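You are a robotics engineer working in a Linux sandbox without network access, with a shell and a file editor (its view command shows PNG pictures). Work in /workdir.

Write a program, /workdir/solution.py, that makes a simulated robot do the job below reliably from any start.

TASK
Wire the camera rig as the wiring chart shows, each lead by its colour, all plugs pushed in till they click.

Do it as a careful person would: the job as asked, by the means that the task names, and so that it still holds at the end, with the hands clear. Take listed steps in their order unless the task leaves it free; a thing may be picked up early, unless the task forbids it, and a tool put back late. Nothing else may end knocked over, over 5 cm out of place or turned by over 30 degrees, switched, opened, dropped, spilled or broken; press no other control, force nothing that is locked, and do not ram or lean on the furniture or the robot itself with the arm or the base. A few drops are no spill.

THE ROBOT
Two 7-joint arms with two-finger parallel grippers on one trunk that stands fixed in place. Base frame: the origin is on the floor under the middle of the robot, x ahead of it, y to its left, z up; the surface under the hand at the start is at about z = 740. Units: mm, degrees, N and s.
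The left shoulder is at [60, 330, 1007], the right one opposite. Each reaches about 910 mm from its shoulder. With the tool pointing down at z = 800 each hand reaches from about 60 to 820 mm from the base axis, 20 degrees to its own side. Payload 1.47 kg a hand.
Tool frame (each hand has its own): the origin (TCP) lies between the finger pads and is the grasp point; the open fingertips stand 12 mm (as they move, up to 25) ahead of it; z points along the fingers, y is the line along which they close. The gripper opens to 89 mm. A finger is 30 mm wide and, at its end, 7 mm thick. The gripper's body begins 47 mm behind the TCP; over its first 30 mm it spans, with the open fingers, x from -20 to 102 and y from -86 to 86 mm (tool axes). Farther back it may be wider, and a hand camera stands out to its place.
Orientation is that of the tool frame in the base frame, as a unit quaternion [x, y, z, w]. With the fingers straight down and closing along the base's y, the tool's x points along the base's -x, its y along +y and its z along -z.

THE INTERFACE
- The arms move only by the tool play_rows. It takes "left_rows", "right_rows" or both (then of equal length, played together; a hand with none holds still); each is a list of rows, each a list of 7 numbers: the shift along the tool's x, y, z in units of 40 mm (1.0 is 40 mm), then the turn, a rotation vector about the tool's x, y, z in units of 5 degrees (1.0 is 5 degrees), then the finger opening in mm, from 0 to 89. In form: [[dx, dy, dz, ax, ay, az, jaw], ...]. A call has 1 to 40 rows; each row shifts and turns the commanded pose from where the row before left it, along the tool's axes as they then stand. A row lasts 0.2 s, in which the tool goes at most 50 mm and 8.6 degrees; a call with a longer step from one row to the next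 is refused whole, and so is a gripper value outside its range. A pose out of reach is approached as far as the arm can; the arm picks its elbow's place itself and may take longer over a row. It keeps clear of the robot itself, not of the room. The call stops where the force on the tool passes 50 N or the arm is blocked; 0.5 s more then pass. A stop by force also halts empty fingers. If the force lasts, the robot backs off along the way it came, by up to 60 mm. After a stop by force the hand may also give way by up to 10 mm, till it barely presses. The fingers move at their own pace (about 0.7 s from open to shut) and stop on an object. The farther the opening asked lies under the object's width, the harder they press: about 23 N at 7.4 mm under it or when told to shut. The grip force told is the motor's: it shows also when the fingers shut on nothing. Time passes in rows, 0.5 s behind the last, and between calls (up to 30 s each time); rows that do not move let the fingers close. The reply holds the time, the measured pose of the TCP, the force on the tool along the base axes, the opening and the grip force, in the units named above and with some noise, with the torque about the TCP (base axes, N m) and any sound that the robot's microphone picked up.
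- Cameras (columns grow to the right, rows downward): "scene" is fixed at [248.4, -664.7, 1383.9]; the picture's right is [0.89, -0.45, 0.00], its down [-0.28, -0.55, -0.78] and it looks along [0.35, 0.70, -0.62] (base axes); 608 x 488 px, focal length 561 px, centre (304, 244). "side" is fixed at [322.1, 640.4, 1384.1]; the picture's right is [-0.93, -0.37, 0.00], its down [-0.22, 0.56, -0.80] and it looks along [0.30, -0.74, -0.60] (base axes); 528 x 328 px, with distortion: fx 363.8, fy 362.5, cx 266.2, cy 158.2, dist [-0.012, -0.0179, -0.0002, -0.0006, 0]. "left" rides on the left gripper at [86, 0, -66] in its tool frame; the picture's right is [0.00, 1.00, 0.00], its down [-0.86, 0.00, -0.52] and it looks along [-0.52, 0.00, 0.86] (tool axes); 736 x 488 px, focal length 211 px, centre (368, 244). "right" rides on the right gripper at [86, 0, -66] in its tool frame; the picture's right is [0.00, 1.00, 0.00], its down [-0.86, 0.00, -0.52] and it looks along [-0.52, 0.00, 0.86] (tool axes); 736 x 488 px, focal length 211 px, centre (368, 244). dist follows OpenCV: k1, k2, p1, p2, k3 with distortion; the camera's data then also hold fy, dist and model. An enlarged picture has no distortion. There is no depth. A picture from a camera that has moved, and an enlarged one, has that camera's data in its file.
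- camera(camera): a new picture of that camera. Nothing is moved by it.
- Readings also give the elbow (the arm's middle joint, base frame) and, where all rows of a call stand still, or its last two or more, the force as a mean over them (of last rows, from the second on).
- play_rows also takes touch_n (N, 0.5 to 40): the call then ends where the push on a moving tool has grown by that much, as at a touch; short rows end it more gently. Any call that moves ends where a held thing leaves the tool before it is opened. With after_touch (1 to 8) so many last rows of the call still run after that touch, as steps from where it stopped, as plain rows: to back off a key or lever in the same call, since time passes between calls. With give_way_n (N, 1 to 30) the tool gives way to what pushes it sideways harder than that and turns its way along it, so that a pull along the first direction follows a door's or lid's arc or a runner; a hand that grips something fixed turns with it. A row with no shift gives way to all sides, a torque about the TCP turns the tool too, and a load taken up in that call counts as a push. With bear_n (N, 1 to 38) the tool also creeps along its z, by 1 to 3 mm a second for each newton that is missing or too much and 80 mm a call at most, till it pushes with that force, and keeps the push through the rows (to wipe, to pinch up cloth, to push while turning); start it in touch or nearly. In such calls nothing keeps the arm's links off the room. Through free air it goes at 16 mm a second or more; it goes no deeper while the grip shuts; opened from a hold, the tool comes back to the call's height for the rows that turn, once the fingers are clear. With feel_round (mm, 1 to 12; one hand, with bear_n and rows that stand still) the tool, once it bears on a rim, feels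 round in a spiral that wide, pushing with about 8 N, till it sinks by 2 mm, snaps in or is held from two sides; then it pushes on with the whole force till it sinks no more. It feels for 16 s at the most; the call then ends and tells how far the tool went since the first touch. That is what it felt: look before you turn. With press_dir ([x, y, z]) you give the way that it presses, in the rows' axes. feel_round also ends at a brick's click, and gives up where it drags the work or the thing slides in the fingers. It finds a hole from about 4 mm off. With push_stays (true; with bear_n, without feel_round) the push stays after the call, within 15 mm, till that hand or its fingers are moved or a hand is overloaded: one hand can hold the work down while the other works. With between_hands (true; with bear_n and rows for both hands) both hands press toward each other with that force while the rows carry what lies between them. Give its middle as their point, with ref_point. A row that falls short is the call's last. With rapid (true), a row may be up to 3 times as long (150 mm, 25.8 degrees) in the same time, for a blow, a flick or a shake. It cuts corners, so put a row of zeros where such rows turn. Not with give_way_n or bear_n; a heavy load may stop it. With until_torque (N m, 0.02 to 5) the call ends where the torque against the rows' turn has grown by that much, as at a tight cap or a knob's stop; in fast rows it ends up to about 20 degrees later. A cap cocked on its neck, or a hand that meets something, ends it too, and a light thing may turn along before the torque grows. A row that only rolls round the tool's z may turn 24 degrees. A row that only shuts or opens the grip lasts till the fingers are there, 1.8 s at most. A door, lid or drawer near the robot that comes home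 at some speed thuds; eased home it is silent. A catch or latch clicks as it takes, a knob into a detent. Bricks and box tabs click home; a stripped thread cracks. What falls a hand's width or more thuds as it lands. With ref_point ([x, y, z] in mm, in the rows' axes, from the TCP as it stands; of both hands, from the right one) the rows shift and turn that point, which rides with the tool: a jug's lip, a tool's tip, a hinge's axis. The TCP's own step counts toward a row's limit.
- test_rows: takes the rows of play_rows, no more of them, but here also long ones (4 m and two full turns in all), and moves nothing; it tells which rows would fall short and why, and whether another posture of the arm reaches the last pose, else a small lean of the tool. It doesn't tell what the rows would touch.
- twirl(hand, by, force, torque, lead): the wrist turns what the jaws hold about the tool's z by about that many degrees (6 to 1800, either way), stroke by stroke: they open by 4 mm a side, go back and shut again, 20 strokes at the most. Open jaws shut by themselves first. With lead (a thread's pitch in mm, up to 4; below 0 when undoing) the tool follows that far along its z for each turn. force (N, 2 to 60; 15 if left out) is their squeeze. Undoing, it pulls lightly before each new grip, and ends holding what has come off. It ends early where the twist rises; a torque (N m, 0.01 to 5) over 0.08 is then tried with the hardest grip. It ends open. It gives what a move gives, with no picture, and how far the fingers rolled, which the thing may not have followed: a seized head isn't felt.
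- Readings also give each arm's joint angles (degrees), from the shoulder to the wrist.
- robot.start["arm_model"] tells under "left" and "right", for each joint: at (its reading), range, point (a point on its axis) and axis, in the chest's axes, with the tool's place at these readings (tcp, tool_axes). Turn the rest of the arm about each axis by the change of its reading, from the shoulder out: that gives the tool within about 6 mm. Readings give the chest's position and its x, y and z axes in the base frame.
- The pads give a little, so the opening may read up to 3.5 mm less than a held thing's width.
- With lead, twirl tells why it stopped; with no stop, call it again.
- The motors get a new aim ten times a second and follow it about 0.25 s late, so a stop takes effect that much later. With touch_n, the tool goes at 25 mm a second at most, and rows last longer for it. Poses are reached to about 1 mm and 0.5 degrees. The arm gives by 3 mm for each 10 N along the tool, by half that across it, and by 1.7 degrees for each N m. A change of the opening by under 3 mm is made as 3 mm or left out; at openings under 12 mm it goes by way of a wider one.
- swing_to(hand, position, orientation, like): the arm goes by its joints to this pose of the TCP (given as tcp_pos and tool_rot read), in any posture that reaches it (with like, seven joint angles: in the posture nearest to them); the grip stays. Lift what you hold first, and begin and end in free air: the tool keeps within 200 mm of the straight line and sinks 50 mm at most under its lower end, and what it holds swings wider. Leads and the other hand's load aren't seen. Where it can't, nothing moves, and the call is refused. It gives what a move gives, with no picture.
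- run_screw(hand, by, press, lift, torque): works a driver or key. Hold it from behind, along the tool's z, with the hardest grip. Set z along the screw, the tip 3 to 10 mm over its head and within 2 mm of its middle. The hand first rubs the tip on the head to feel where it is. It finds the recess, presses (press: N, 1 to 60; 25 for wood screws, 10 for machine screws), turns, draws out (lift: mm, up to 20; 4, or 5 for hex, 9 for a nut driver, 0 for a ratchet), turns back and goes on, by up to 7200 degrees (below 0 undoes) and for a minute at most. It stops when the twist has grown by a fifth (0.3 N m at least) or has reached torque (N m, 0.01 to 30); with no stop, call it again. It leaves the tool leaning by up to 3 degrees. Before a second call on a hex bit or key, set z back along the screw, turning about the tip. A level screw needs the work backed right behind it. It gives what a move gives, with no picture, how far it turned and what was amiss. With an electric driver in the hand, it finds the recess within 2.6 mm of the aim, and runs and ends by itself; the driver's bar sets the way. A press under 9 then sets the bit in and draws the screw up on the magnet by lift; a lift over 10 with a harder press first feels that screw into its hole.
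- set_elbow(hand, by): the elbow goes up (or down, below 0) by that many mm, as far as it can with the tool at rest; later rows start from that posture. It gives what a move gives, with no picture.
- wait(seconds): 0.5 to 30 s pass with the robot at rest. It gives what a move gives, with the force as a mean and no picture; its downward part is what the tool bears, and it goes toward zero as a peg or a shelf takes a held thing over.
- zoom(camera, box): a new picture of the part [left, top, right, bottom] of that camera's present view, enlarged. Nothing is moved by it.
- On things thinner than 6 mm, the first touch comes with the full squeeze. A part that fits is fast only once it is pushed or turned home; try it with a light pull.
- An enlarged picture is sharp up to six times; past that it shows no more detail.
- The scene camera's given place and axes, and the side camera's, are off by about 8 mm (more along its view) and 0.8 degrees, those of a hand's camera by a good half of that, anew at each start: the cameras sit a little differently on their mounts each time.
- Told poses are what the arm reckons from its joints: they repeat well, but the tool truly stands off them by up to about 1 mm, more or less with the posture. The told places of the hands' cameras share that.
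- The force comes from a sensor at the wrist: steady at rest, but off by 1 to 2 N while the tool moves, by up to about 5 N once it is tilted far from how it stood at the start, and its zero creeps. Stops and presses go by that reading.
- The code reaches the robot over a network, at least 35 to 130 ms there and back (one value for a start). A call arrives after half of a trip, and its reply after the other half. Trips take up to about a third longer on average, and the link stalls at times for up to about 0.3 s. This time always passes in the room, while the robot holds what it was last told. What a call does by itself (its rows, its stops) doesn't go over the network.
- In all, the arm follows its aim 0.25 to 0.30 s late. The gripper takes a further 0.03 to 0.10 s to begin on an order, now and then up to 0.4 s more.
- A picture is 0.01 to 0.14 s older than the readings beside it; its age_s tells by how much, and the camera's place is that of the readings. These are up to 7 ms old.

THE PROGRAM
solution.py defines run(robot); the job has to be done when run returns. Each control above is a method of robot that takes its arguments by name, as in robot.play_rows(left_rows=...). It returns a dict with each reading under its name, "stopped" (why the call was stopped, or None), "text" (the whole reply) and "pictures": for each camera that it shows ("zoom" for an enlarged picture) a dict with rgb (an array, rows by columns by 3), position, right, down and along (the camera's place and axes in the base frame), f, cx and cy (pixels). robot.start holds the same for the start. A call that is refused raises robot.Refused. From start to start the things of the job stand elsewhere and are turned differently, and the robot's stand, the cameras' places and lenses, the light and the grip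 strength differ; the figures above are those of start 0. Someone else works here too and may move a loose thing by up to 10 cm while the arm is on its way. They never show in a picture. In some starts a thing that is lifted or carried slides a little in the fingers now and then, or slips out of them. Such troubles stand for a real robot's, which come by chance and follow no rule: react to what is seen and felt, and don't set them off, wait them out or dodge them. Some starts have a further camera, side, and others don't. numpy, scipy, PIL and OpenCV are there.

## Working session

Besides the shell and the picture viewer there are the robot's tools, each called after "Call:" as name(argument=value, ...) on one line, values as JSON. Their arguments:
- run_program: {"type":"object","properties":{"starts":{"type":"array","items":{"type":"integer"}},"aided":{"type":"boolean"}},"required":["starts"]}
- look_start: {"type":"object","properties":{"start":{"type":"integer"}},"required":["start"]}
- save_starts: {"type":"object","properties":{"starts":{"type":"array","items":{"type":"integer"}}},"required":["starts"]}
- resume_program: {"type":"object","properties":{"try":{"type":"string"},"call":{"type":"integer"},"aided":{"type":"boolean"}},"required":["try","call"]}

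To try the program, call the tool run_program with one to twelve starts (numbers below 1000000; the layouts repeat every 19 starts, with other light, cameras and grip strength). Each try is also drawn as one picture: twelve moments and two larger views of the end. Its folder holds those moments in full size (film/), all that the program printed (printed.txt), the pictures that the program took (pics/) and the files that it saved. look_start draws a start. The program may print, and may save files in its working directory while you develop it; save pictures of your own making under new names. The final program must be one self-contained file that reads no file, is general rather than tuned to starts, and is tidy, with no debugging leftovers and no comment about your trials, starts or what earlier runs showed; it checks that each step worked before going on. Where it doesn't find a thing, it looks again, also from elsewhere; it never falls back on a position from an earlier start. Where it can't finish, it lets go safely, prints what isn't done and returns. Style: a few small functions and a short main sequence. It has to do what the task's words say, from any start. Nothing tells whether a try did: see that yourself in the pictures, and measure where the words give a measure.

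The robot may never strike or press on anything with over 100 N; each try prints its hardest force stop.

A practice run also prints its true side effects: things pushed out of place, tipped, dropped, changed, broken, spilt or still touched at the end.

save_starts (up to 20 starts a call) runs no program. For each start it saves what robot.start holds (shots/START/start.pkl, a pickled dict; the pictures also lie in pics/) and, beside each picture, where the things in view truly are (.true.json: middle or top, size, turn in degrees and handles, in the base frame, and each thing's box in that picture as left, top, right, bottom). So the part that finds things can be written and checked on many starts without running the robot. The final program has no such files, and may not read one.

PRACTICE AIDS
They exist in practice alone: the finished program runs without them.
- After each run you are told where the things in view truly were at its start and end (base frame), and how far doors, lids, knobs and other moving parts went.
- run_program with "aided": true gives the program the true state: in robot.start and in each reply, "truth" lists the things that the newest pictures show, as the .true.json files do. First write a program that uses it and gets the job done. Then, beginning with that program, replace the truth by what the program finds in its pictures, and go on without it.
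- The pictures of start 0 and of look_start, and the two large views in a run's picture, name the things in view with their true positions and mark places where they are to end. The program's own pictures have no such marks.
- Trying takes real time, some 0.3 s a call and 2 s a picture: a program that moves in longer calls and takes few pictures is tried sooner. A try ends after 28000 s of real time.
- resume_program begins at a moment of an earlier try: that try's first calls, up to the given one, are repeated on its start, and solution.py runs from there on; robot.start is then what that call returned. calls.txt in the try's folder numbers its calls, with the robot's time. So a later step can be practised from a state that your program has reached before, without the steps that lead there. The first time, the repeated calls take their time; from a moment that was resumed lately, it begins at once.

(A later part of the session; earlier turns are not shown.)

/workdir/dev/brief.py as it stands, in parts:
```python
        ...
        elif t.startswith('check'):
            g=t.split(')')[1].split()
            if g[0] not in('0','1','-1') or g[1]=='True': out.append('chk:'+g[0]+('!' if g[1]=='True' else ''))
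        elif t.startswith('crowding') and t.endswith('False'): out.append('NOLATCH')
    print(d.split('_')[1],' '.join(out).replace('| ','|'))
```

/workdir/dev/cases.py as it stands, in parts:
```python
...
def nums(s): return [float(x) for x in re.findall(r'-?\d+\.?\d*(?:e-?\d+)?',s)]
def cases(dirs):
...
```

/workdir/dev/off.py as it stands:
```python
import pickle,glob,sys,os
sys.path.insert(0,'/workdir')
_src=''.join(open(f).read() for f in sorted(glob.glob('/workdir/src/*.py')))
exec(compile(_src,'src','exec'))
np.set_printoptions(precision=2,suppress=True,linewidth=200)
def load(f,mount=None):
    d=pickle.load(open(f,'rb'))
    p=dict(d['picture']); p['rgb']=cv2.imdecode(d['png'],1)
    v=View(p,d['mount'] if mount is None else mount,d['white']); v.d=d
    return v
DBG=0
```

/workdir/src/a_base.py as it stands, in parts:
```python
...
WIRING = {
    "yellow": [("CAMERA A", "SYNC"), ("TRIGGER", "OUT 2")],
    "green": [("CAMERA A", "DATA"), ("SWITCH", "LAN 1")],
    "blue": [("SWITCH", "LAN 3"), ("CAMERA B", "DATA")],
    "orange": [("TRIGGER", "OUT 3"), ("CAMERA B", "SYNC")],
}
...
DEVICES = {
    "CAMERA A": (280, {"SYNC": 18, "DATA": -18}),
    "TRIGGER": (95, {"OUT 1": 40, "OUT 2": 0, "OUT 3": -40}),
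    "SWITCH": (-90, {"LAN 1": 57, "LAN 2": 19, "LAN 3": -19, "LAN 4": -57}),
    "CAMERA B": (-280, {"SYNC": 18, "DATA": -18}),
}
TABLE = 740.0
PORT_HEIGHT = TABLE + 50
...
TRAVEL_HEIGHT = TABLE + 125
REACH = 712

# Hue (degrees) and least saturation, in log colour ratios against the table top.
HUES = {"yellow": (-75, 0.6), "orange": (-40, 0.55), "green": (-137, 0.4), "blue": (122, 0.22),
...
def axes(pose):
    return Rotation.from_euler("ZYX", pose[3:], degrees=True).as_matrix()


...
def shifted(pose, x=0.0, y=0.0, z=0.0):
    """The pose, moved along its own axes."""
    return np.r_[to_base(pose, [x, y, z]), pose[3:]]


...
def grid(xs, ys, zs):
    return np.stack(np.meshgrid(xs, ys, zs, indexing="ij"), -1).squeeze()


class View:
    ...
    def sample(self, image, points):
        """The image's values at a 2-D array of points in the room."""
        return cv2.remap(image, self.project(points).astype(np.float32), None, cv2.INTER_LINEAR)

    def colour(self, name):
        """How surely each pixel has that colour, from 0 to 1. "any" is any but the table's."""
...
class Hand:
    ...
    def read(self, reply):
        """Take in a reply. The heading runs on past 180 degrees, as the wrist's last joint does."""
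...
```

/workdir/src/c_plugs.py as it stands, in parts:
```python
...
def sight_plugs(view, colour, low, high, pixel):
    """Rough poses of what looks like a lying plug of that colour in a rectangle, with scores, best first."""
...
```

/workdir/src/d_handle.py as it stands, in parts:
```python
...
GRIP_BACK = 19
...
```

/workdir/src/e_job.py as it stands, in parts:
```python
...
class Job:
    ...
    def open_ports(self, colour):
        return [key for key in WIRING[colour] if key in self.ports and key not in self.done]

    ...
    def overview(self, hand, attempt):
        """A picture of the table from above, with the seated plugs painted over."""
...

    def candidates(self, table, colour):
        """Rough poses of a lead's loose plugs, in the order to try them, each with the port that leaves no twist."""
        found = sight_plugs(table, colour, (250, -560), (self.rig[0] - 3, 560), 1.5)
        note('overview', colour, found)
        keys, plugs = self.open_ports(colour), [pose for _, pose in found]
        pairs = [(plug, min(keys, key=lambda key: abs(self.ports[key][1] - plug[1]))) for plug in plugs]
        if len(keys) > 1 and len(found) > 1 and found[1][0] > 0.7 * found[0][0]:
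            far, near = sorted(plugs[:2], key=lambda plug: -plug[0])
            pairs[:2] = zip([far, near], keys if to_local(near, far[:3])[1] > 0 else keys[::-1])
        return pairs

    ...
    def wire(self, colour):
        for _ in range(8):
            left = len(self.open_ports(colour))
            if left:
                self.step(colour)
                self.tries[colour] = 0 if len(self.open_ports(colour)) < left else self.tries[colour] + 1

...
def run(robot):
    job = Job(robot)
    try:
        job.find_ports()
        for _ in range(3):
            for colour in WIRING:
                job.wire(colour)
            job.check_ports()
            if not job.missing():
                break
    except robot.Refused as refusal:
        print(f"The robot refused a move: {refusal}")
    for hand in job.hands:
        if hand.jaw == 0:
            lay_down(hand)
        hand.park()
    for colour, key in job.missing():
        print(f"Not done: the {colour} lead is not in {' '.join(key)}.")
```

```bash
cd /workdir; for d in runs/010_start{0,1,2,3,4,5,6,7,10,11} runs/012_start{12,13,17,18,24}; do grep -B3 "pull free" $d/log.txt | grep -E "inspect|crowding|pull free" | sed -E 's/^c[0-9]+ //; s/\([0-9., ]+\)$//; s/pull free \(.*\)\) ([0-9]+) .*/hold \1/; s/pull free.*/hold/' | paste - - - | sed "s/^/${d#runs/} /" | cut -c1-150; done
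```

```text
010_start0 inspect [605.6  51.8 744.2  71.1   8.2  -6.1] 0.70 	crowding 76.57 229.41 True	hold
010_start1 inspect [503.8  20.2 746.9  90.1   0.7  -0.9] 0.90 	crowding 0.00 327.81 True	hold
010_start2 inspect [631.5 -14.6 745.9  54.1   0.2  -0.4] 0.95 	crowding 0.00 35.83 True	hold
010_start2 inspect [492.9  29.4 748.2  71.2   0.1  -1.4] 0.87 	crowding 23.50 114.79 True	hold
010_start2 inspect [577.6 -14.6 747.  -54.2  -0.2   0. ] 0.66 	crowding 92.45 85.67 True	hold
010_start2 inspect [567.   35.7 746.8 -67.    0.6   0. ] 0.78 	crowding 62.55 6.22 True	hold
010_start2 inspect [540.2 -28.4 747.1 -60.1   0.7   0. ] 0.80 	crowding 47.59 3.14 True	hold
010_start3 inspect [569.   56.4 747.1 106.9   1.   -0.9] 0.81 	crowding 81.57 132.19 True	hold
010_start3 inspect [677.4 291.4 745.3 -28.4   8.1  -0. ] 0.50 	crowding 134.01 276.99 True	hold
010_start3 inspect [635.9 284.3 744.1 -76.1  19.1   0. ] 0.72 	crowding 52.14 117.16 True	hold
010_start4 inspect [504.9 -84.4 745.4 121.7   3.3  -0.1] 0.86 	crowding 0.00 302.24 True	hold
010_start4 inspect [689.3 183.2 746.4  -6.7   2.9  -0. ] 0.80 	crowding 0.00 0.00 True	hold
010_start4 inspect [674.7 103.1 747.2 -17.   -0.1  -0. ] 0.77 	crowding 0.00 0.00 True	hold
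010_start5 inspect [507.  -22.5 746.3  86.1   0.9  -0.5] 0.87 	crowding 13.99 113.62 True	hold
010_start5 inspect [515.4 -17.7 746.7  75.8   0.7  -0.7] 0.86 	crowding 30.58 97.44 True	hold
010_start5 inspect [655.9 -89.7 744.4 -56.1   2.4  -0. ] 0.73 	crowding 0.53 0.00 True	hold
010_start5 inspect [ 450.5 -245.5  745.9  -90.4    0.8    0.8] 0.89 	crowding 45.35 178.22 True	hold
010_start6 inspect [487.7  91.3 747.2 -95.8   4.1  -0. ] 0.68 	crowding 48.83 129.12 True	hold
010_start7 inspect [510.2  53.1 746.9 101.    6.8  -0. ] 0.64 	crowding 15.19 271.71 True	hold
010_start10 inspect [495.5  30.4 746.6  57.1   0.7  -0.9] 0.88 	crowding 27.26 109.45 True	hold
010_start10 inspect [ 515.9   15.7  746.1 -107.     0.6   -0. ] 0.64 	crowding 53.38 293.93 True	hold
010_start11 inspect [526.3  -7.4 746.8  74.3   1.3  -0.4] 0.88 	crowding 49.23 159.47 True	hold
010_start11 inspect [590.1  18.4 746.2 -93.7   3.8   0. ] 0.67 	crowding 1.81 91.01 True	hold
012_start12 inspect [501.7  26.6 746.2  70.8   1.7  -0.1] 0.89 	crowding 33.86 107.08 4.92 True	hold 6
012_start12 inspect [ 481.9   49.3  745.7 -109.1    1.8    0. ] 0.71 	crowding 49.23 95.51 0.08 True	hold 10
012_start12 inspect [ 444.4   74.9  744.9 -110.9    4.5   -0. ] 0.64 	crowding 68.11 151.47 0.75 True	hold 0
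012_start13 inspect [499.5  25.4 747.5  75.9   2.3  -1. ] 0.87 	crowding 22.22 100.59 0.00 True	hold 6
012_start13 inspect [511.2  36.9 747.2 -95.6  -4.5   0. ] 0.66 	crowding 36.92 95.06 0.06 True	hold 8
012_start13 inspect [470.1  48.2 746.4 -93.6   2.   -0. ] 0.76 	crowding 67.01 149.61 2.90 True	hold 5
012_start13 inspect [444.2  55.6 746.5 -96.    3.8  -0. ] 0.64 	crowding 42.43 103.94 0.64 True	hold 0
012_start17 inspect [561.  -43.6 746.3  70.8   2.7  -1.1] 0.91 	crowding 0.00 252.95 105.38 True	hold 0
012_start17 inspect [563.  -41.4 746.5  68.6   1.2  -0.3] 0.89 	crowding 0.00 213.44 83.17 True	hold 0
012_start18 inspect [541.2  -1.8 745.6 110.7   1.1  -0.6] 0.91 	crowding 10.85 134.05 4.70 True	hold 6
012_start24 inspect [511.8 -23.1 746.9  83.2   0.9  -0.7] 0.90 	crowding 16.16 100.85 0.38 True	hold 6
012_start24 inspect [656.2 -90.4 746.9 -55.6  -0.6  -0. ] 0.70 	crowding 31.66 119.18 2.32 True	hold 5
012_start24 inspect [ 624.  -110.5  746.9  -55.8    2.1    0. ] 0.69 	crowding 0.00 67.27 41.78 True	hold 1
012_start24 inspect [ 566.2 -109.5  746.7  -65.    -2.6    0. ] 0.70 	crowding 49.06 201.59 68.11 True	hold 5
```

```bash
cd /workdir; cat > dev/loops.py <<'E'
exec(open('dev/off.py').read()); exec(open('dev/cases.py').read())
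P={"yellow":(293,90),"green":(257,-37),"blue":(-114,-303),"orange":(50,-267)}
OFF={3:50,4:50,8:50,5:-50}
def loop(a,b):
    t=np.linspace(-1,1,60); span=abs(a-b); depth=np.sqrt(max(570**2-span**2,0))/2
    return np.c_[697-depth*np.cos(np.pi/2*t)**1.0,(a+b)/2+(a-b)/2*np.sin(1.0*t)/np.sin(1.0)]
acc={c:np.zeros((400,900)) for c in P}
for d in [f'runs/010_start{i}' for i in (0,1,2,7,9,10,11)]+[f'runs/012_start{i}' for i in (12,13,17,18)]:
    last=None
    for l in open(d+'/log.txt'):
        m=re.match(r'  \[v(\d+)\]',l)
        if m: f=f'{d}/v{m[1]}.pkl'
        if 'overview orange' in l and last is None: last=f
    v=load(last)
    for c in P: acc[c]+=v.sample(v.colour(c),grid(np.arange(720,320,-1.),np.arange(450,-450,-1.),[743]))
im=np.full((400,900,3),255.,np.float32)
for c,col in zip(P,[(0,200,220),(0,160,0),(255,80,0),(0,120,255)]):
    if c!='orange':
        a=np.clip(acc[c]/1.5,0,1)[...,None]; im=im*(1-a)+a*np.array(col)
im=im.astype(np.uint8).copy()
for c in P:
    L=loop(*P[c]); cv2.polylines(im,[np.c_[450-L[:,1],720-L[:,0]].astype(np.int32)],False,(0,0,0),1)
cv2.imwrite('v/m.png',im)
E
python dev/loops.py
```

```text
(no output)
```

View /workdir/v/m.png

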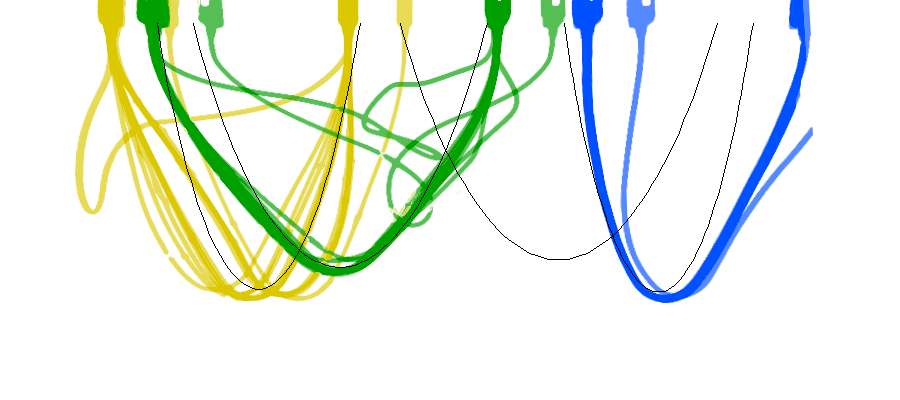

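```bash
cd /workdir; python - <<'E'
def sub(f,a,b):
    s=open(f).read(); assert s.count(a)==1,(f,a,s.count(a)); open(f,'w').write(s.replace(a,b))
A,C,D,E='src/a_base.py','src/c_plugs.py','src/d_handle.py','src/e_job.py'
sub(A,"REACH = 712\n","REACH = 712\nLEAD_LENGTH = 580\n")
open(C,'a').write('''

def loop_between(first, second):
    """Points on the table under a lead that is plugged into these two ports."""
    t, half = np.linspace(-1, 1, 300)[:, None], (second - first)[:3] / 2
    depth = np.sqrt(LEAD_LENGTH ** 2 / 4 - half @ half)
    return first[:3] + half * (1 + t) - axes(first)[:, 0] * depth * np.cos(np.pi / 2 * t) - [0, 0, PORT_HEIGHT - TABLE - 3]
''')
sub(E,'''    def candidates(self, table, colour):
        """Rough poses of a lead's loose plugs, in the order to try them, each with the port that leaves no twist."""
        found = sight_plugs(table, colour, (250, -560), (self.rig[0] - 3, 560), 1.5)
''','''    def loose_plugs(self, table, colour):
        return sight_plugs(table, colour, (250, -560), (self.rig[0] - 3, 560), 1.5)

    def lead_order(self):
        """The unfinished leads, in the order in which their loops cover least of those still loose."""
        colours = [colour for colour in WIRING if self.open_ports(colour)]
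        if len(colours) < 2 or len(self.ports) < 2 * len(WIRING):
            return colours
        table, covers = self.overview(self.hands[1], 0), {}
        for late in colours:
            grips = [shifted(plug, -GRIP_BACK)[:3] for _, plug in self.loose_plugs(table, late)[:2]]
            for early in colours:
                loop = loop_between(*(self.ports[key] for key in WIRING[early]))
                covers[early, late] = 0.03 * table.sample(table.colour(late), loop[None]).sum() + sum(
                    np.exp(-np.min(np.sum((loop - grip) ** 2, 1)) / 40 ** 2) for grip in grips)
        note('covers', [(a[0] + b[0], v) for (a, b), v in covers.items() if a != b and v > 0.05])
        return min(itertools.permutations(colours), key=lambda order: sum(map(covers.get, itertools.combinations(order, 2))))

    def candidates(self, table, colour):
        """Rough poses of a lead's loose plugs, in the order to try them, each with the port that leaves no twist."""
        found = self.loose_plugs(table, colour)
''')
sub(E,"            for colour in WIRING:\n                job.wire(colour)","            for colour in job.lead_order():\n                job.wire(colour)")
# brief.py: new check format
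sub('dev/brief.py','''            g=t.split(')')[1].split()
            if g[0] not in('0','1','-1') or g[1]=='True': out.append('chk:'+g[0]+('!' if g[1]=='True' else ''))
''','''            g=[float(x) for x in re.findall(r'-?\\d+\\.?\\d*',t.split(')')[1])]
            if not g: out.append('chk:None')
            elif g[0]<-1.3 or abs(g[3])>3: out.append(f'chk:{g[0]}/{g[3]}')
''')
sub('dev/brief.py','''(\\d\\.\\d\\d|0) \\(',t)[1])<0.45''','''(\\d\\.\\d\\d|0) \\(',t)[1])<0.6''')
E
cat > dev/t_ord.py <<'E'
exec(open('dev/off.py').read()); exec(open('dev/cases.py').read())
def note(*a): print([(k,round(float(v),2)) for k,v in a[1]],end=' ')
for d in sorted(glob.glob('runs/010_*')+glob.glob('runs/012_start1*'),key=lambda s:int(s.split('start')[1])):
    j=Job.__new__(Job); j.done=set(); j.hands=[0,0]; txt=open(d+'/log.txt').read()
    dev={}
    for m in re.finditer(r"'([A-Z ]+)': array\(\[(.*?)\]\)",txt): dev[m[1]]=np.array(nums(m[2]))
    j.ports={k:shifted(dev[k[0]],0,DEVICES[k[0]][1][k[1]]) for k in sum(WIRING.values(),[])}
    j.rig=np.mean(list(j.ports.values()),0)
    f=re.search(r'\[v(\d+)\][^\n]*\nc\d+ overview',txt)[1]; v=load(f'{d}/v{f}.pkl')
    j.overview=lambda *a:v
    print(d[9:],end=' '); print(''.join(c[0] for c in j.lead_order()))
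E
python dev/t_ord.py; ./build.sh
```

```text
start0 [('gy', 0.96), ('oy', 1.77), ('bg', 0.22), ('og', 0.84), ('ob', 1.27), ('yo', 0.6), ('go', 1.23)] ybog
start1 [('gy', 1.64), ('oy', 2.22), ('bg', 1.45), ('og', 0.11), ('ob', 1.71), ('yo', 0.3), ('go', 2.2)] ybog
start2 [('gy', 0.11), ('oy', 0.13), ('bg', 0.33), ('og', 0.37), ('ob', 0.94), ('yo', 0.28), ('go', 1.25)] boyg
start3 [('gy', 0.12), ('oy', 0.54), ('bg', 1.25), ('og', 0.12), ('gb', 0.81), ('ob', 2.32), ('yo', 0.83), ('go', 0.55)] boyg
start4 [('gy', 0.14), ('bg', 0.34), ('og', 0.24), ('ob', 2.21), ('yo', 0.5), ('go', 1.95)] boyg
start5 [('gy', 0.2), ('oy', 0.55), ('bg', 0.63), ('og', 0.9), ('ob', 2.37), ('yo', 0.17), ('go', 1.64)] byog
start6 [('gy', 2.14), ('oy', 1.64), ('bg', 0.87), ('og', 0.67), ('ob', 1.01), ('yo', 1.41), ('go', 0.57)] ygbo
start7 [('gy', 0.09), ('bg', 2.25), ('og', 0.12), ('gb', 0.55), ('ob', 2.15), ('yo', 0.56), ('go', 1.81)] boyg
start8 [('gy', 1.11), ('oy', 1.41), ('bg', 1.43), ('og', 0.15), ('ob', 1.33), ('yo', 0.29), ('go', 2.61)] yogb
start9 [('gy', 0.13), ('bg', 0.24), ('og', 0.26), ('gb', 0.14), ('ob', 1.47), ('yo', 0.36), ('go', 1.05)] boyg
start10 [('gy', 0.12), ('oy', 0.22), ('bg', 0.21), ('og', 1.12), ('ob', 2.17), ('yo', 0.25), ('go', 2.33)] boyg
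start11 [('gy', 0.1), ('bg', 0.91), ('og', 0.14), ('gb', 0.2), ('ob', 1.71), ('go', 1.64)] boyg
start12 [('gy', 0.09), ('oy', 0.17), ('bg', 0.69), ('og', 0.13), ('ob', 1.11), ('yo', 0.34), ('go', 2.84)] boyg
start13 [('gy', 0.14), ('oy', 0.12), ('bg', 0.96), ('og', 0.12), ('ob', 1.08), ('yo', 0.29), ('go', 2.5)] boyg
start14 [('gy', 0.12), ('oy', 0.32), ('bg', 0.38), ('og', 0.22), ('ob', 1.07), ('yo', 1.95), ('go', 0.68)] boyg
start15 [('gy', 0.26), ('oy', 0.36), ('bg', 0.46), ('og', 0.12), ('ob', 1.72), ('yo', 0.52), ('go', 1.89)] boyg
start16 [('gy', 0.09), ('oy', 0.32), ('bg', 1.1), ('og', 0.11), ('ob', 1.12), ('yo', 0.24), ('go', 1.99)] ybog
start17 [('gy', 0.12), ('oy', 0.05), ('bg', 2.24), ('og', 0.19), ('ob', 1.6), ('yo', 1.73), ('go', 1.74)] oygb
start18 [('gy', 0.13), ('bg', 0.6), ('og', 0.1), ('ob', 1.29), ('yo', 0.22), ('go', 2.28)] boyg
```

Call:
run_program(starts=[38,39,41,42,43,44,45,46,51,53,54,55], aided=true)

```text
start 38: the program ran to its end; ended at 905 s after 536 calls; force stops 0; side effects: none; picture: runs/013_start38/film.png
truly, at the start (base frame, mm): yellow lead middle [428.0, 110.0, 743.0]; yellow plug middle [510.0, -38.0, 746.0], turned -145.0 degrees; yellow plug middle [537.0, 1.0, 746.0], turned -151.0 degrees; green lead middle [606.0, -342.0, 744.0]; green plug middle [622.0, -181.0, 746.0], turned -13.0 degrees; green plug middle [665.0, -192.0, 746.0], turned -13.0 degrees; orange lead middle [429.0, 230.0, 744.0]; orange plug middle [462.0, 65.0, 746.0], turned -157.0 degrees; orange plug middle [514.0, 97.0, 746.0], turned -158.0 degrees; blue lead middle [532.0, -351.0, 744.0]; blue plug middle [486.0, -194.0, 746.0], turned 9.0 degrees; blue plug middle [528.0, -193.0, 746.0], turned 3.0 degrees
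truly, at the end (base frame, mm): yellow lead middle [581.0, 113.0, 773.0]; yellow plug middle [688.0, 90.0, 790.0], turned -90.0 degrees; yellow plug middle [688.0, 293.0, 790.0], turned -89.0 degrees; green lead middle [627.0, 68.0, 787.0]; green plug middle [687.0, 257.0, 790.0], turned -89.0 degrees; green plug middle [687.0, -37.0, 790.0], turned -93.0 degrees; orange lead middle [586.0, -67.0, 773.0]; orange plug middle [688.0, -267.0, 790.0], turned -90.0 degrees; orange plug middle [688.0, 50.0, 790.0], turned -90.0 degrees; blue lead middle [622.0, -104.0, 779.0]; blue plug middle [688.0, -113.0, 790.0], turned -90.0 degrees; blue plug middle [687.0, -301.0, 790.0], turned -94.0 degrees

start 39: the program ran to its end; ended at 628 s after 373 calls; force stops 0; side effects: none; picture: runs/013_start39/film.png
truly, at the start (base frame, mm): yellow lead middle [588.0, 165.0, 743.0]; yellow plug middle [607.0, 4.0, 746.0], turned -165.0 degrees; yellow plug middle [650.0, 15.0, 746.0], turned -165.0 degrees; green lead middle [640.0, -250.0, 743.0]; green plug middle [613.0, -90.0, 746.0], turned 2.0 degrees; green plug middle [657.0, -89.0, 746.0], turned 2.0 degrees; orange lead middle [502.0, 179.0, 743.0]; orange plug middle [507.0, 17.0, 746.0], turned -171.0 degrees; orange plug middle [550.0, 24.0, 746.0], turned -171.0 degrees; blue lead middle [522.0, -215.0, 743.0]; blue plug middle [493.0, -56.0, 746.0], turned 2.0 degrees; blue plug middle [537.0, -55.0, 746.0], turned 2.0 degrees
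truly, at the end (base frame, mm): yellow lead middle [536.0, 191.0, 760.0]; yellow plug middle [688.0, 90.0, 790.0], turned -90.0 degrees; yellow plug middle [688.0, 293.0, 790.0], turned -90.0 degrees; green lead middle [587.0, 60.0, 775.0]; green plug middle [687.0, 257.0, 790.0], turned -90.0 degrees; green plug middle [685.0, -37.0, 789.0], turned -93.0 degrees; orange lead middle [550.0, -100.0, 761.0]; orange plug middle [688.0, -267.0, 790.0], turned -90.0 degrees; orange plug middle [688.0, 50.0, 790.0], turned -90.0 degrees; blue lead middle [545.0, -173.0, 762.0]; blue plug middle [688.0, -113.0, 790.0], turned -90.0 degrees; blue plug middle [688.0, -303.0, 790.0], turned -90.0 degrees

start 41: the program ran to its end; ended at 584 s after 367 calls; force stops 0; side effects: none; picture: runs/013_start41/film.png
truly, at the start (base frame, mm): yellow lead middle [643.0, 282.0, 743.0]; yellow plug middle [622.0, 129.0, 746.0], turned 167.0 degrees; yellow plug middle [665.0, 118.0, 746.0], turned 167.0 degrees; green lead middle [634.0, -195.0, 743.0]; green plug middle [595.0, -48.0, 746.0], turned 23.0 degrees; green plug middle [637.0, -31.0, 746.0], turned 22.0 degrees; orange lead middle [550.0, 289.0, 743.0]; orange plug middle [512.0, 131.0, 746.0], turned 174.0 degrees; orange plug middle [556.0, 127.0, 746.0], turned 174.0 degrees; blue lead middle [602.0, -116.0, 743.0]; blue plug middle [530.0, 29.0, 746.0], turned 18.0 degrees; blue plug middle [572.0, 42.0, 746.0], turned 21.0 degrees
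truly, at the end (base frame, mm): yellow lead middle [538.0, 224.0, 760.0]; yellow plug middle [688.0, 140.0, 790.0], turned -90.0 degrees; yellow plug middle [688.0, 343.0, 790.0], turned -90.0 degrees; green lead middle [580.0, 99.0, 764.0]; green plug middle [687.0, 307.0, 790.0], turned -90.0 degrees; green plug middle [687.0, 12.0, 789.0], turned -89.0 degrees; orange lead middle [549.0, -57.0, 762.0]; orange plug middle [688.0, -217.0, 790.0], turned -90.0 degrees; orange plug middle [688.0, 100.0, 790.0], turned -90.0 degrees; blue lead middle [580.0, -79.0, 782.0]; blue plug middle [687.0, -64.0, 791.0], turned -90.0 degrees; blue plug middle [687.0, -253.0, 790.0], turned -90.0 degrees

start 42: the program ran to its end; ended at 572 s after 365 calls; force stops 0; side effects: none; picture: runs/013_start42/film.png
truly, at the start (base frame, mm): yellow lead middle [548.0, 317.0, 743.0]; yellow plug middle [584.0, 160.0, 746.0], turned -159.0 degrees; yellow plug middle [625.0, 175.0, 746.0], turned -159.0 degrees; green lead middle [618.0, -157.0, 743.0]; green plug middle [616.0, 5.0, 746.0], turned -3.0 degrees; green plug middle [659.0, 0.0, 746.0], turned -7.0 degrees; orange lead middle [622.0, 226.0, 746.0]; orange plug middle [524.0, 100.0, 746.0], turned 153.0 degrees; orange plug middle [563.0, 81.0, 746.0], turned 153.0 degrees; blue lead middle [580.0, -257.0, 744.0]; blue plug middle [503.0, -108.0, 746.0], turned 21.0 degrees; blue plug middle [538.0, -111.0, 747.0], turned 25.0 degrees
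truly, at the end (base frame, mm): yellow lead middle [536.0, 245.0, 760.0]; yellow plug middle [688.0, 140.0, 790.0], turned -90.0 degrees; yellow plug middle [688.0, 343.0, 790.0], turned -90.0 degrees; green lead middle [566.0, 119.0, 763.0]; green plug middle [687.0, 307.0, 790.0], turned -90.0 degrees; green plug middle [687.0, 12.0, 789.0], turned -90.0 degrees; orange lead middle [582.0, 0.0, 773.0]; orange plug middle [688.0, -217.0, 790.0], turned -91.0 degrees; orange plug middle [688.0, 100.0, 790.0], turned -90.0 degrees; blue lead middle [535.0, -162.0, 761.0]; blue plug middle [687.0, -64.0, 790.0], turned -90.0 degrees; blue plug middle [688.0, -253.0, 790.0], turned -90.0 degrees

start 43: the program ran to its end; ended at 641 s after 373 calls; force stops 0; side effects: none; picture: runs/013_start43/film.png
truly, at the start (base frame, mm): yellow lead middle [591.0, 172.0, 743.0]; yellow plug middle [614.0, 13.0, 746.0], turned -162.0 degrees; yellow plug middle [650.0, 21.0, 746.0], turned -166.0 degrees; green lead middle [582.0, -377.0, 744.0]; green plug middle [583.0, -216.0, 747.0], turned -7.0 degrees; green plug middle [625.0, -221.0, 746.0], turned -8.0 degrees; orange lead middle [545.0, 43.0, 743.0]; orange plug middle [613.0, -104.0, 746.0], turned -147.0 degrees; orange plug middle [650.0, -80.0, 746.0], turned -146.0 degrees; blue lead middle [527.0, -258.0, 743.0]; blue plug middle [473.0, -106.0, 746.0], turned 12.0 degrees; blue plug middle [516.0, -97.0, 746.0], turned 12.0 degrees
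truly, at the end (base frame, mm): yellow lead middle [536.0, 145.0, 760.0]; yellow plug middle [688.0, 40.0, 790.0], turned -90.0 degrees; yellow plug middle [688.0, 243.0, 790.0], turned -90.0 degrees; green lead middle [566.0, 12.0, 765.0]; green plug middle [687.0, 207.0, 790.0], turned -90.0 degrees; green plug middle [688.0, -88.0, 790.0], turned -90.0 degrees; orange lead middle [578.0, -154.0, 768.0]; orange plug middle [688.0, 0.0, 790.0], turned -90.0 degrees; orange plug middle [688.0, -317.0, 790.0], turned -91.0 degrees; blue lead middle [542.0, -226.0, 762.0]; blue plug middle [688.0, -164.0, 790.0], turned -90.0 degrees; blue plug middle [688.0, -353.0, 790.0], turned -90.0 degrees

start 44: the program ran to its end; ended at 657 s after 389 calls; force stops 0; side effects: none; picture: runs/013_start44/film.png
truly, at the start (base frame, mm): yellow lead middle [642.0, 134.0, 743.0]; yellow plug middle [582.0, -14.0, 746.0], turned 163.0 degrees; yellow plug middle [624.0, -27.0, 746.0], turned 163.0 degrees; green lead middle [564.0, -317.0, 743.0]; green plug middle [588.0, -163.0, 746.0], turned -14.0 degrees; green plug middle [628.0, -165.0, 746.0], turned -19.0 degrees; orange lead middle [536.0, 259.0, 743.0]; orange plug middle [491.0, 103.0, 746.0], turned 172.0 degrees; orange plug middle [535.0, 97.0, 746.0], turned 172.0 degrees; blue lead middle [462.0, -212.0, 743.0]; blue plug middle [515.0, -53.0, 746.0], turned -26.0 degrees; blue plug middle [548.0, -86.0, 746.0], turned -15.0 degrees
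truly, at the end (base frame, mm): yellow lead middle [565.0, 253.0, 765.0]; yellow plug middle [688.0, 90.0, 790.0], turned -90.0 degrees; yellow plug middle [688.0, 293.0, 790.0], turned -90.0 degrees; green lead middle [588.0, 53.0, 773.0]; green plug middle [687.0, 257.0, 790.0], turned -89.0 degrees; green plug middle [687.0, -37.0, 789.0], turned -90.0 degrees; orange lead middle [572.0, -65.0, 765.0]; orange plug middle [688.0, -267.0, 790.0], turned -90.0 degrees; orange plug middle [688.0, 50.0, 790.0], turned -90.0 degrees; blue lead middle [535.0, -213.0, 760.0]; blue plug middle [688.0, -114.0, 790.0], turned -90.0 degrees; blue plug middle [688.0, -303.0, 790.0], turned -90.0 degrees

start 45: the program ran to its end; ended at 686 s after 398 calls; force stops 0; side effects: none; picture: runs/013_start45/film.png
truly, at the start (base frame, mm): yellow lead middle [580.0, 221.0, 743.0]; yellow plug middle [596.0, 59.0, 746.0], turned -166.0 degrees; yellow plug middle [639.0, 70.0, 746.0], turned -166.0 degrees; green lead middle [649.0, -318.0, 743.0]; green plug middle [626.0, -159.0, 746.0], turned 0.0 degrees; green plug middle [670.0, -158.0, 746.0], turned 1.0 degrees; orange lead middle [461.0, 174.0, 743.0]; orange plug middle [453.0, 12.0, 746.0], turned -175.0 degrees; orange plug middle [497.0, 16.0, 746.0], turned -175.0 degrees; blue lead middle [576.0, -226.0, 743.0]; blue plug middle [523.0, -85.0, 746.0], turned 31.0 degrees; blue plug middle [561.0, -62.0, 746.0], turned 31.0 degrees
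truly, at the end (base frame, mm): yellow lead middle [559.0, 157.0, 759.0]; yellow plug middle [688.0, 40.0, 790.0], turned -91.0 degrees; yellow plug middle [688.0, 243.0, 790.0], turned -89.0 degrees; green lead middle [593.0, 48.0, 767.0]; green plug middle [687.0, 207.0, 790.0], turned -91.0 degrees; green plug middle [687.0, -87.0, 790.0], turned -91.0 degrees; orange lead middle [552.0, -141.0, 763.0]; orange plug middle [688.0, -317.0, 790.0], turned -90.0 degrees; orange plug middle [688.0, 0.0, 790.0], turned -90.0 degrees; blue lead middle [537.0, -241.0, 761.0]; blue plug middle [688.0, -164.0, 790.0], turned -90.0 degrees; blue plug middle [688.0, -353.0, 790.0], turned -90.0 degrees

start 46: the program ran to its end; ended at 665 s after 392 calls; force stops 0; side effects: none; picture: runs/013_start46/film.png
truly, at the start (base frame, mm): yellow lead middle [635.0, 238.0, 743.0]; yellow plug middle [578.0, 86.0, 746.0], turned 167.0 degrees; yellow plug middle [621.0, 76.0, 746.0], turned 167.0 degrees; green lead middle [602.0, -250.0, 743.0]; green plug middle [626.0, -91.0, 746.0], turned -16.0 degrees; green plug middle [668.0, -103.0, 746.0], turned -16.0 degrees; orange lead middle [528.0, 260.0, 743.0]; orange plug middle [455.0, 115.0, 746.0], turned 161.0 degrees; orange plug middle [496.0, 101.0, 746.0], turned 161.0 degrees; blue lead middle [428.0, -217.0, 743.0]; blue plug middle [503.0, -74.0, 746.0], turned -36.0 degrees; blue plug middle [539.0, -99.0, 746.0], turned -36.0 degrees
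truly, at the end (base frame, mm): yellow lead middle [536.0, 239.0, 760.0]; yellow plug middle [688.0, 140.0, 790.0], turned -90.0 degrees; yellow plug middle [688.0, 343.0, 790.0], turned -90.0 degrees; green lead middle [576.0, 153.0, 768.0]; green plug middle [687.0, 12.0, 790.0], turned -90.0 degrees; green plug middle [687.0, 307.0, 790.0], turned -90.0 degrees; orange lead middle [580.0, 3.0, 771.0]; orange plug middle [687.0, -216.0, 790.0], turned -91.0 degrees; orange plug middle [688.0, 100.0, 790.0], turned -90.0 degrees; blue lead middle [535.0, -157.0, 760.0]; blue plug middle [687.0, -64.0, 790.0], turned -90.0 degrees; blue plug middle [688.0, -253.0, 790.0], turned -90.0 degrees

start 51: the program ran to its end; ended at 551 s after 322 calls; force stops 0; side effects: none; picture: runs/013_start51/film.png
truly, at the start (base frame, mm): yellow lead middle [664.0, 252.0, 743.0]; yellow plug middle [609.0, 110.0, 746.0], turned 150.0 degrees; yellow plug middle [647.0, 88.0, 746.0], turned 150.0 degrees; green lead middle [624.0, -242.0, 743.0]; green plug middle [588.0, -84.0, 746.0], turned 5.0 degrees; green plug middle [632.0, -80.0, 746.0], turned 5.0 degrees; orange lead middle [513.0, 210.0, 743.0]; orange plug middle [467.0, 54.0, 746.0], turned 171.0 degrees; orange plug middle [511.0, 48.0, 746.0], turned 171.0 degrees; blue lead middle [497.0, -261.0, 743.0]; blue plug middle [481.0, -100.0, 746.0], turned -2.0 degrees; blue plug middle [525.0, -102.0, 746.0], turned -2.0 degrees
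truly, at the end (base frame, mm): yellow lead middle [538.0, 177.0, 760.0]; yellow plug middle [688.0, 90.0, 790.0], turned -90.0 degrees; yellow plug middle [688.0, 293.0, 790.0], turned -90.0 degrees; green lead middle [564.0, 69.0, 767.0]; green plug middle [688.0, 257.0, 790.0], turned -90.0 degrees; green plug middle [688.0, -38.0, 790.0], turned -90.0 degrees; orange lead middle [575.0, -55.0, 772.0]; orange plug middle [688.0, -267.0, 790.0], turned -91.0 degrees; orange plug middle [688.0, 50.0, 790.0], turned -90.0 degrees; blue lead middle [535.0, -205.0, 762.0]; blue plug middle [687.0, -114.0, 790.0], turned -90.0 degrees; blue plug middle [688.0, -303.0, 790.0], turned -90.0 degrees

start 53: the program ran to its end; ended at 870 s after 546 calls; force stops 0; side effects: none; picture: runs/013_start53/film.png
truly, at the start (base frame, mm): yellow lead middle [589.0, 270.0, 743.0]; yellow plug middle [589.0, 108.0, 746.0], turned -172.0 degrees; yellow plug middle [633.0, 114.0, 746.0], turned -172.0 degrees; green lead middle [659.0, -163.0, 743.0]; green plug middle [629.0, -12.0, 746.0], turned 16.0 degrees; green plug middle [671.0, 1.0, 746.0], turned 16.0 degrees; orange lead middle [471.0, 274.0, 743.0]; orange plug middle [482.0, 113.0, 746.0], turned -168.0 degrees; orange plug middle [525.0, 122.0, 746.0], turned -168.0 degrees; blue lead middle [425.0, -128.0, 743.0]; blue plug middle [472.0, 26.0, 746.0], turned -25.0 degrees; blue plug middle [512.0, 8.0, 746.0], turned -25.0 degrees
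truly, at the end (base frame, mm): yellow lead middle [536.0, 245.0, 760.0]; yellow plug middle [688.0, 140.0, 790.0], turned -90.0 degrees; yellow plug middle [688.0, 343.0, 790.0], turned -90.0 degrees; green lead middle [573.0, 157.0, 766.0]; green plug middle [687.0, 12.0, 790.0], turned -90.0 degrees; green plug middle [687.0, 307.0, 790.0], turned -90.0 degrees; orange lead middle [552.0, -43.0, 764.0]; orange plug middle [688.0, -217.0, 790.0], turned -90.0 degrees; orange plug middle [688.0, 100.0, 790.0], turned -90.0 degrees; blue lead middle [534.0, -160.0, 761.0]; blue plug middle [688.0, -64.0, 790.0], turned -90.0 degrees; blue plug middle [688.0, -253.0, 790.0], turned -90.0 degrees

start 54: the program ran to its end; ended at 530 s after 327 calls; force stops 0; side effects: none; picture: runs/013_start54/film.png
truly, at the start (base frame, mm): yellow lead middle [664.0, 242.0, 743.0]; yellow plug middle [616.0, 95.0, 746.0], turned 156.0 degrees; yellow plug middle [656.0, 77.0, 746.0], turned 156.0 degrees; green lead middle [656.0, -236.0, 743.0]; green plug middle [606.0, -90.0, 746.0], turned 24.0 degrees; green plug middle [646.0, -72.0, 746.0], turned 24.0 degrees; orange lead middle [530.0, 169.0, 743.0]; orange plug middle [558.0, 9.0, 746.0], turned -162.0 degrees; orange plug middle [600.0, 22.0, 746.0], turned -162.0 degrees; blue lead middle [465.0, -343.0, 743.0]; blue plug middle [471.0, -181.0, 746.0], turned -10.0 degrees; blue plug middle [514.0, -189.0, 746.0], turned -10.0 degrees
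truly, at the end (base frame, mm): yellow lead middle [538.0, 173.0, 760.0]; yellow plug middle [688.0, 90.0, 790.0], turned -90.0 degrees; yellow plug middle [688.0, 293.0, 790.0], turned -90.0 degrees; green lead middle [565.0, 72.0, 762.0]; green plug middle [687.0, 257.0, 790.0], turned -90.0 degrees; green plug middle [688.0, -38.0, 790.0], turned -90.0 degrees; orange lead middle [582.0, -50.0, 772.0]; orange plug middle [688.0, -267.0, 790.0], turned -90.0 degrees; orange plug middle [688.0, 50.0, 790.0], turned -90.0 degrees; blue lead middle [535.0, -212.0, 761.0]; blue plug middle [687.0, -114.0, 790.0], turned -88.0 degrees; blue plug middle [688.0, -303.0, 790.0], turned -90.0 degrees

start 55: the program ran to its end; ended at 681 s after 405 calls; force stops 0; side effects: none; picture: runs/013_start55/film.png
truly, at the start (base frame, mm): yellow lead middle [582.0, 250.0, 743.0]; yellow plug middle [604.0, 91.0, 746.0], turned -169.0 degrees; yellow plug middle [647.0, 99.0, 746.0], turned -160.0 degrees; green lead middle [644.0, -291.0, 743.0]; green plug middle [590.0, -138.0, 746.0], turned 12.0 degrees; green plug middle [633.0, -129.0, 746.0], turned 12.0 degrees; orange lead middle [491.0, 302.0, 744.0]; orange plug middle [485.0, 127.0, 746.0], turned -179.0 degrees; orange plug middle [527.0, 160.0, 746.0], turned -178.0 degrees; blue lead middle [472.0, -214.0, 743.0]; blue plug middle [496.0, -55.0, 746.0], turned -17.0 degrees; blue plug middle [539.0, -67.0, 746.0], turned -17.0 degrees
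truly, at the end (base frame, mm): yellow lead middle [553.0, 197.0, 762.0]; yellow plug middle [688.0, 293.0, 790.0], turned -90.0 degrees; yellow plug middle [688.0, 90.0, 790.0], turned -90.0 degrees; green lead middle [545.0, 108.0, 763.0]; green plug middle [687.0, 257.0, 790.0], turned -90.0 degrees; green plug middle [688.0, -38.0, 790.0], turned -90.0 degrees; orange lead middle [553.0, -125.0, 763.0]; orange plug middle [688.0, -267.0, 790.0], turned -90.0 degrees; orange plug middle [688.0, 50.0, 790.0], turned -90.0 degrees; blue lead middle [537.0, -200.0, 761.0]; blue plug middle [688.0, -113.0, 790.0], turned -90.0 degrees; blue plug middle [688.0, -303.0, 790.0], turned -90.0 degrees
```

```bash
cd /workdir; cp -r src src_013; python dev/brief.py 'runs/013_*' | sed -E 's/SHORT[0-9]+/S/g; s/(S )+/S+ /g' | cut -c1-700; cat runs/013_*/printed.txt | head; python - <<'E'
import cv2,glob,numpy as np
ims=[]
for d in sorted(glob.glob('/workdir/runs/013_*')):
    fs=sorted(glob.glob(d+'/film/*')); 
    if not ims: print([f.split('/')[-1] for f in fs])
    ims.append(0)
E
```

```text
start38 |y52 OK |y81 OK |b111 OK |b140 OK |o172 OK |o203 OK |g234 unseen |g239 unseen |g243 pull |g263 unseen |g268 unseen |g272 unseen |g276 unseen |g284 unseen |g289 unseen |g293 pull |g314 pull EASE EASE EASE |g338 unseen |g343 unseen pull |g367 OK S+ |g403 unseen |g408 pull |g431 aside chk:None |g482 OK chk:-0.4/-4.1
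start39 |y52 OK |y82 OK |b113 OK |b142 OK |o173 OK |o203 OK |g233 pull |g256 OK |g288 SNAG aside chk:None |g319 OK chk:-1.8/-3.2
start41 S+ |b61 OK |b92 OK |o124 OK |o157 OK |y188 ? OK |y220 |y227 pull |y249 ? OK |g281 OK |g312 OK
start42 S+ |b61 OK |b90 OK |o120 OK |o152 OK |y182 ? OK |y216 OK |g245 ? ? ? ? ? ? OK |g308 OK
start43 |b51 aside chk:None |b83 OK |b115 OK |y146 OK |y176 OK |o206 pull |o227 OK |o257 OK |g287 OK |g318 OK
start44 |y52 OK |y84 OK |g113 OK |g144 SNAG aside SNAG chk:None |g176 OK EASE |b208 pull |b229 OK |b260 OK |o291 OK |o321 OK chk:-7.1/-10.7 p p
start45 |g52 ? ? ? ? ? ? OK |g110 aside |g138 p OK |b172 OK |b201 OK |o231 pull |o253 OK |o284 OK |y315 OK |y344 OK
start46 S+ |y62 OK |y91 OK |b122 OK |b151 OK |o183 OK |o213 OK |g245 aside |g273 p OK |g307 SNAG aside chk:None |g337 OK
start51 |b51 OK |b80 OK |o110 OK |o145 OK |y175 OK |y207 OK |g237 OK |g268 OK
start53 S+ |b61 OK |b91 OK |o123 OK |o154 OK |y184 OK |y214 OK |g246 p p ? p p ? ? ? p p ? ? aside chk:None |g312 OK |g341 |g348 pull |g364 pull SNAG |g384 pull |g404 pull SNAG |g426 pull EASE chk:-2.2/-0.4 p p EASE chk:None |g490 ? OK
start54 |y52 OK |y81 unseen |y85 OK |b115 OK |b145 OK |o176 OK |o207 OK |g240 OK |g273 OK
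start55 |o52 OK |o82 OK |y113 p p aside chk:None |y155 ? OK |y188 OK |g218 OK |g252 pull |g272 pull |g293 OK |b323 OK |b352 OK
['00_0s.png', '01_38s.png', '02_61s.png', '03_109s.png', '04_158s.png', '05_224s.png', '06_279s.png', '07_383s.png', '08_531s.png', '09_693s.png', '10_773s.png', '11_905s.png']
```

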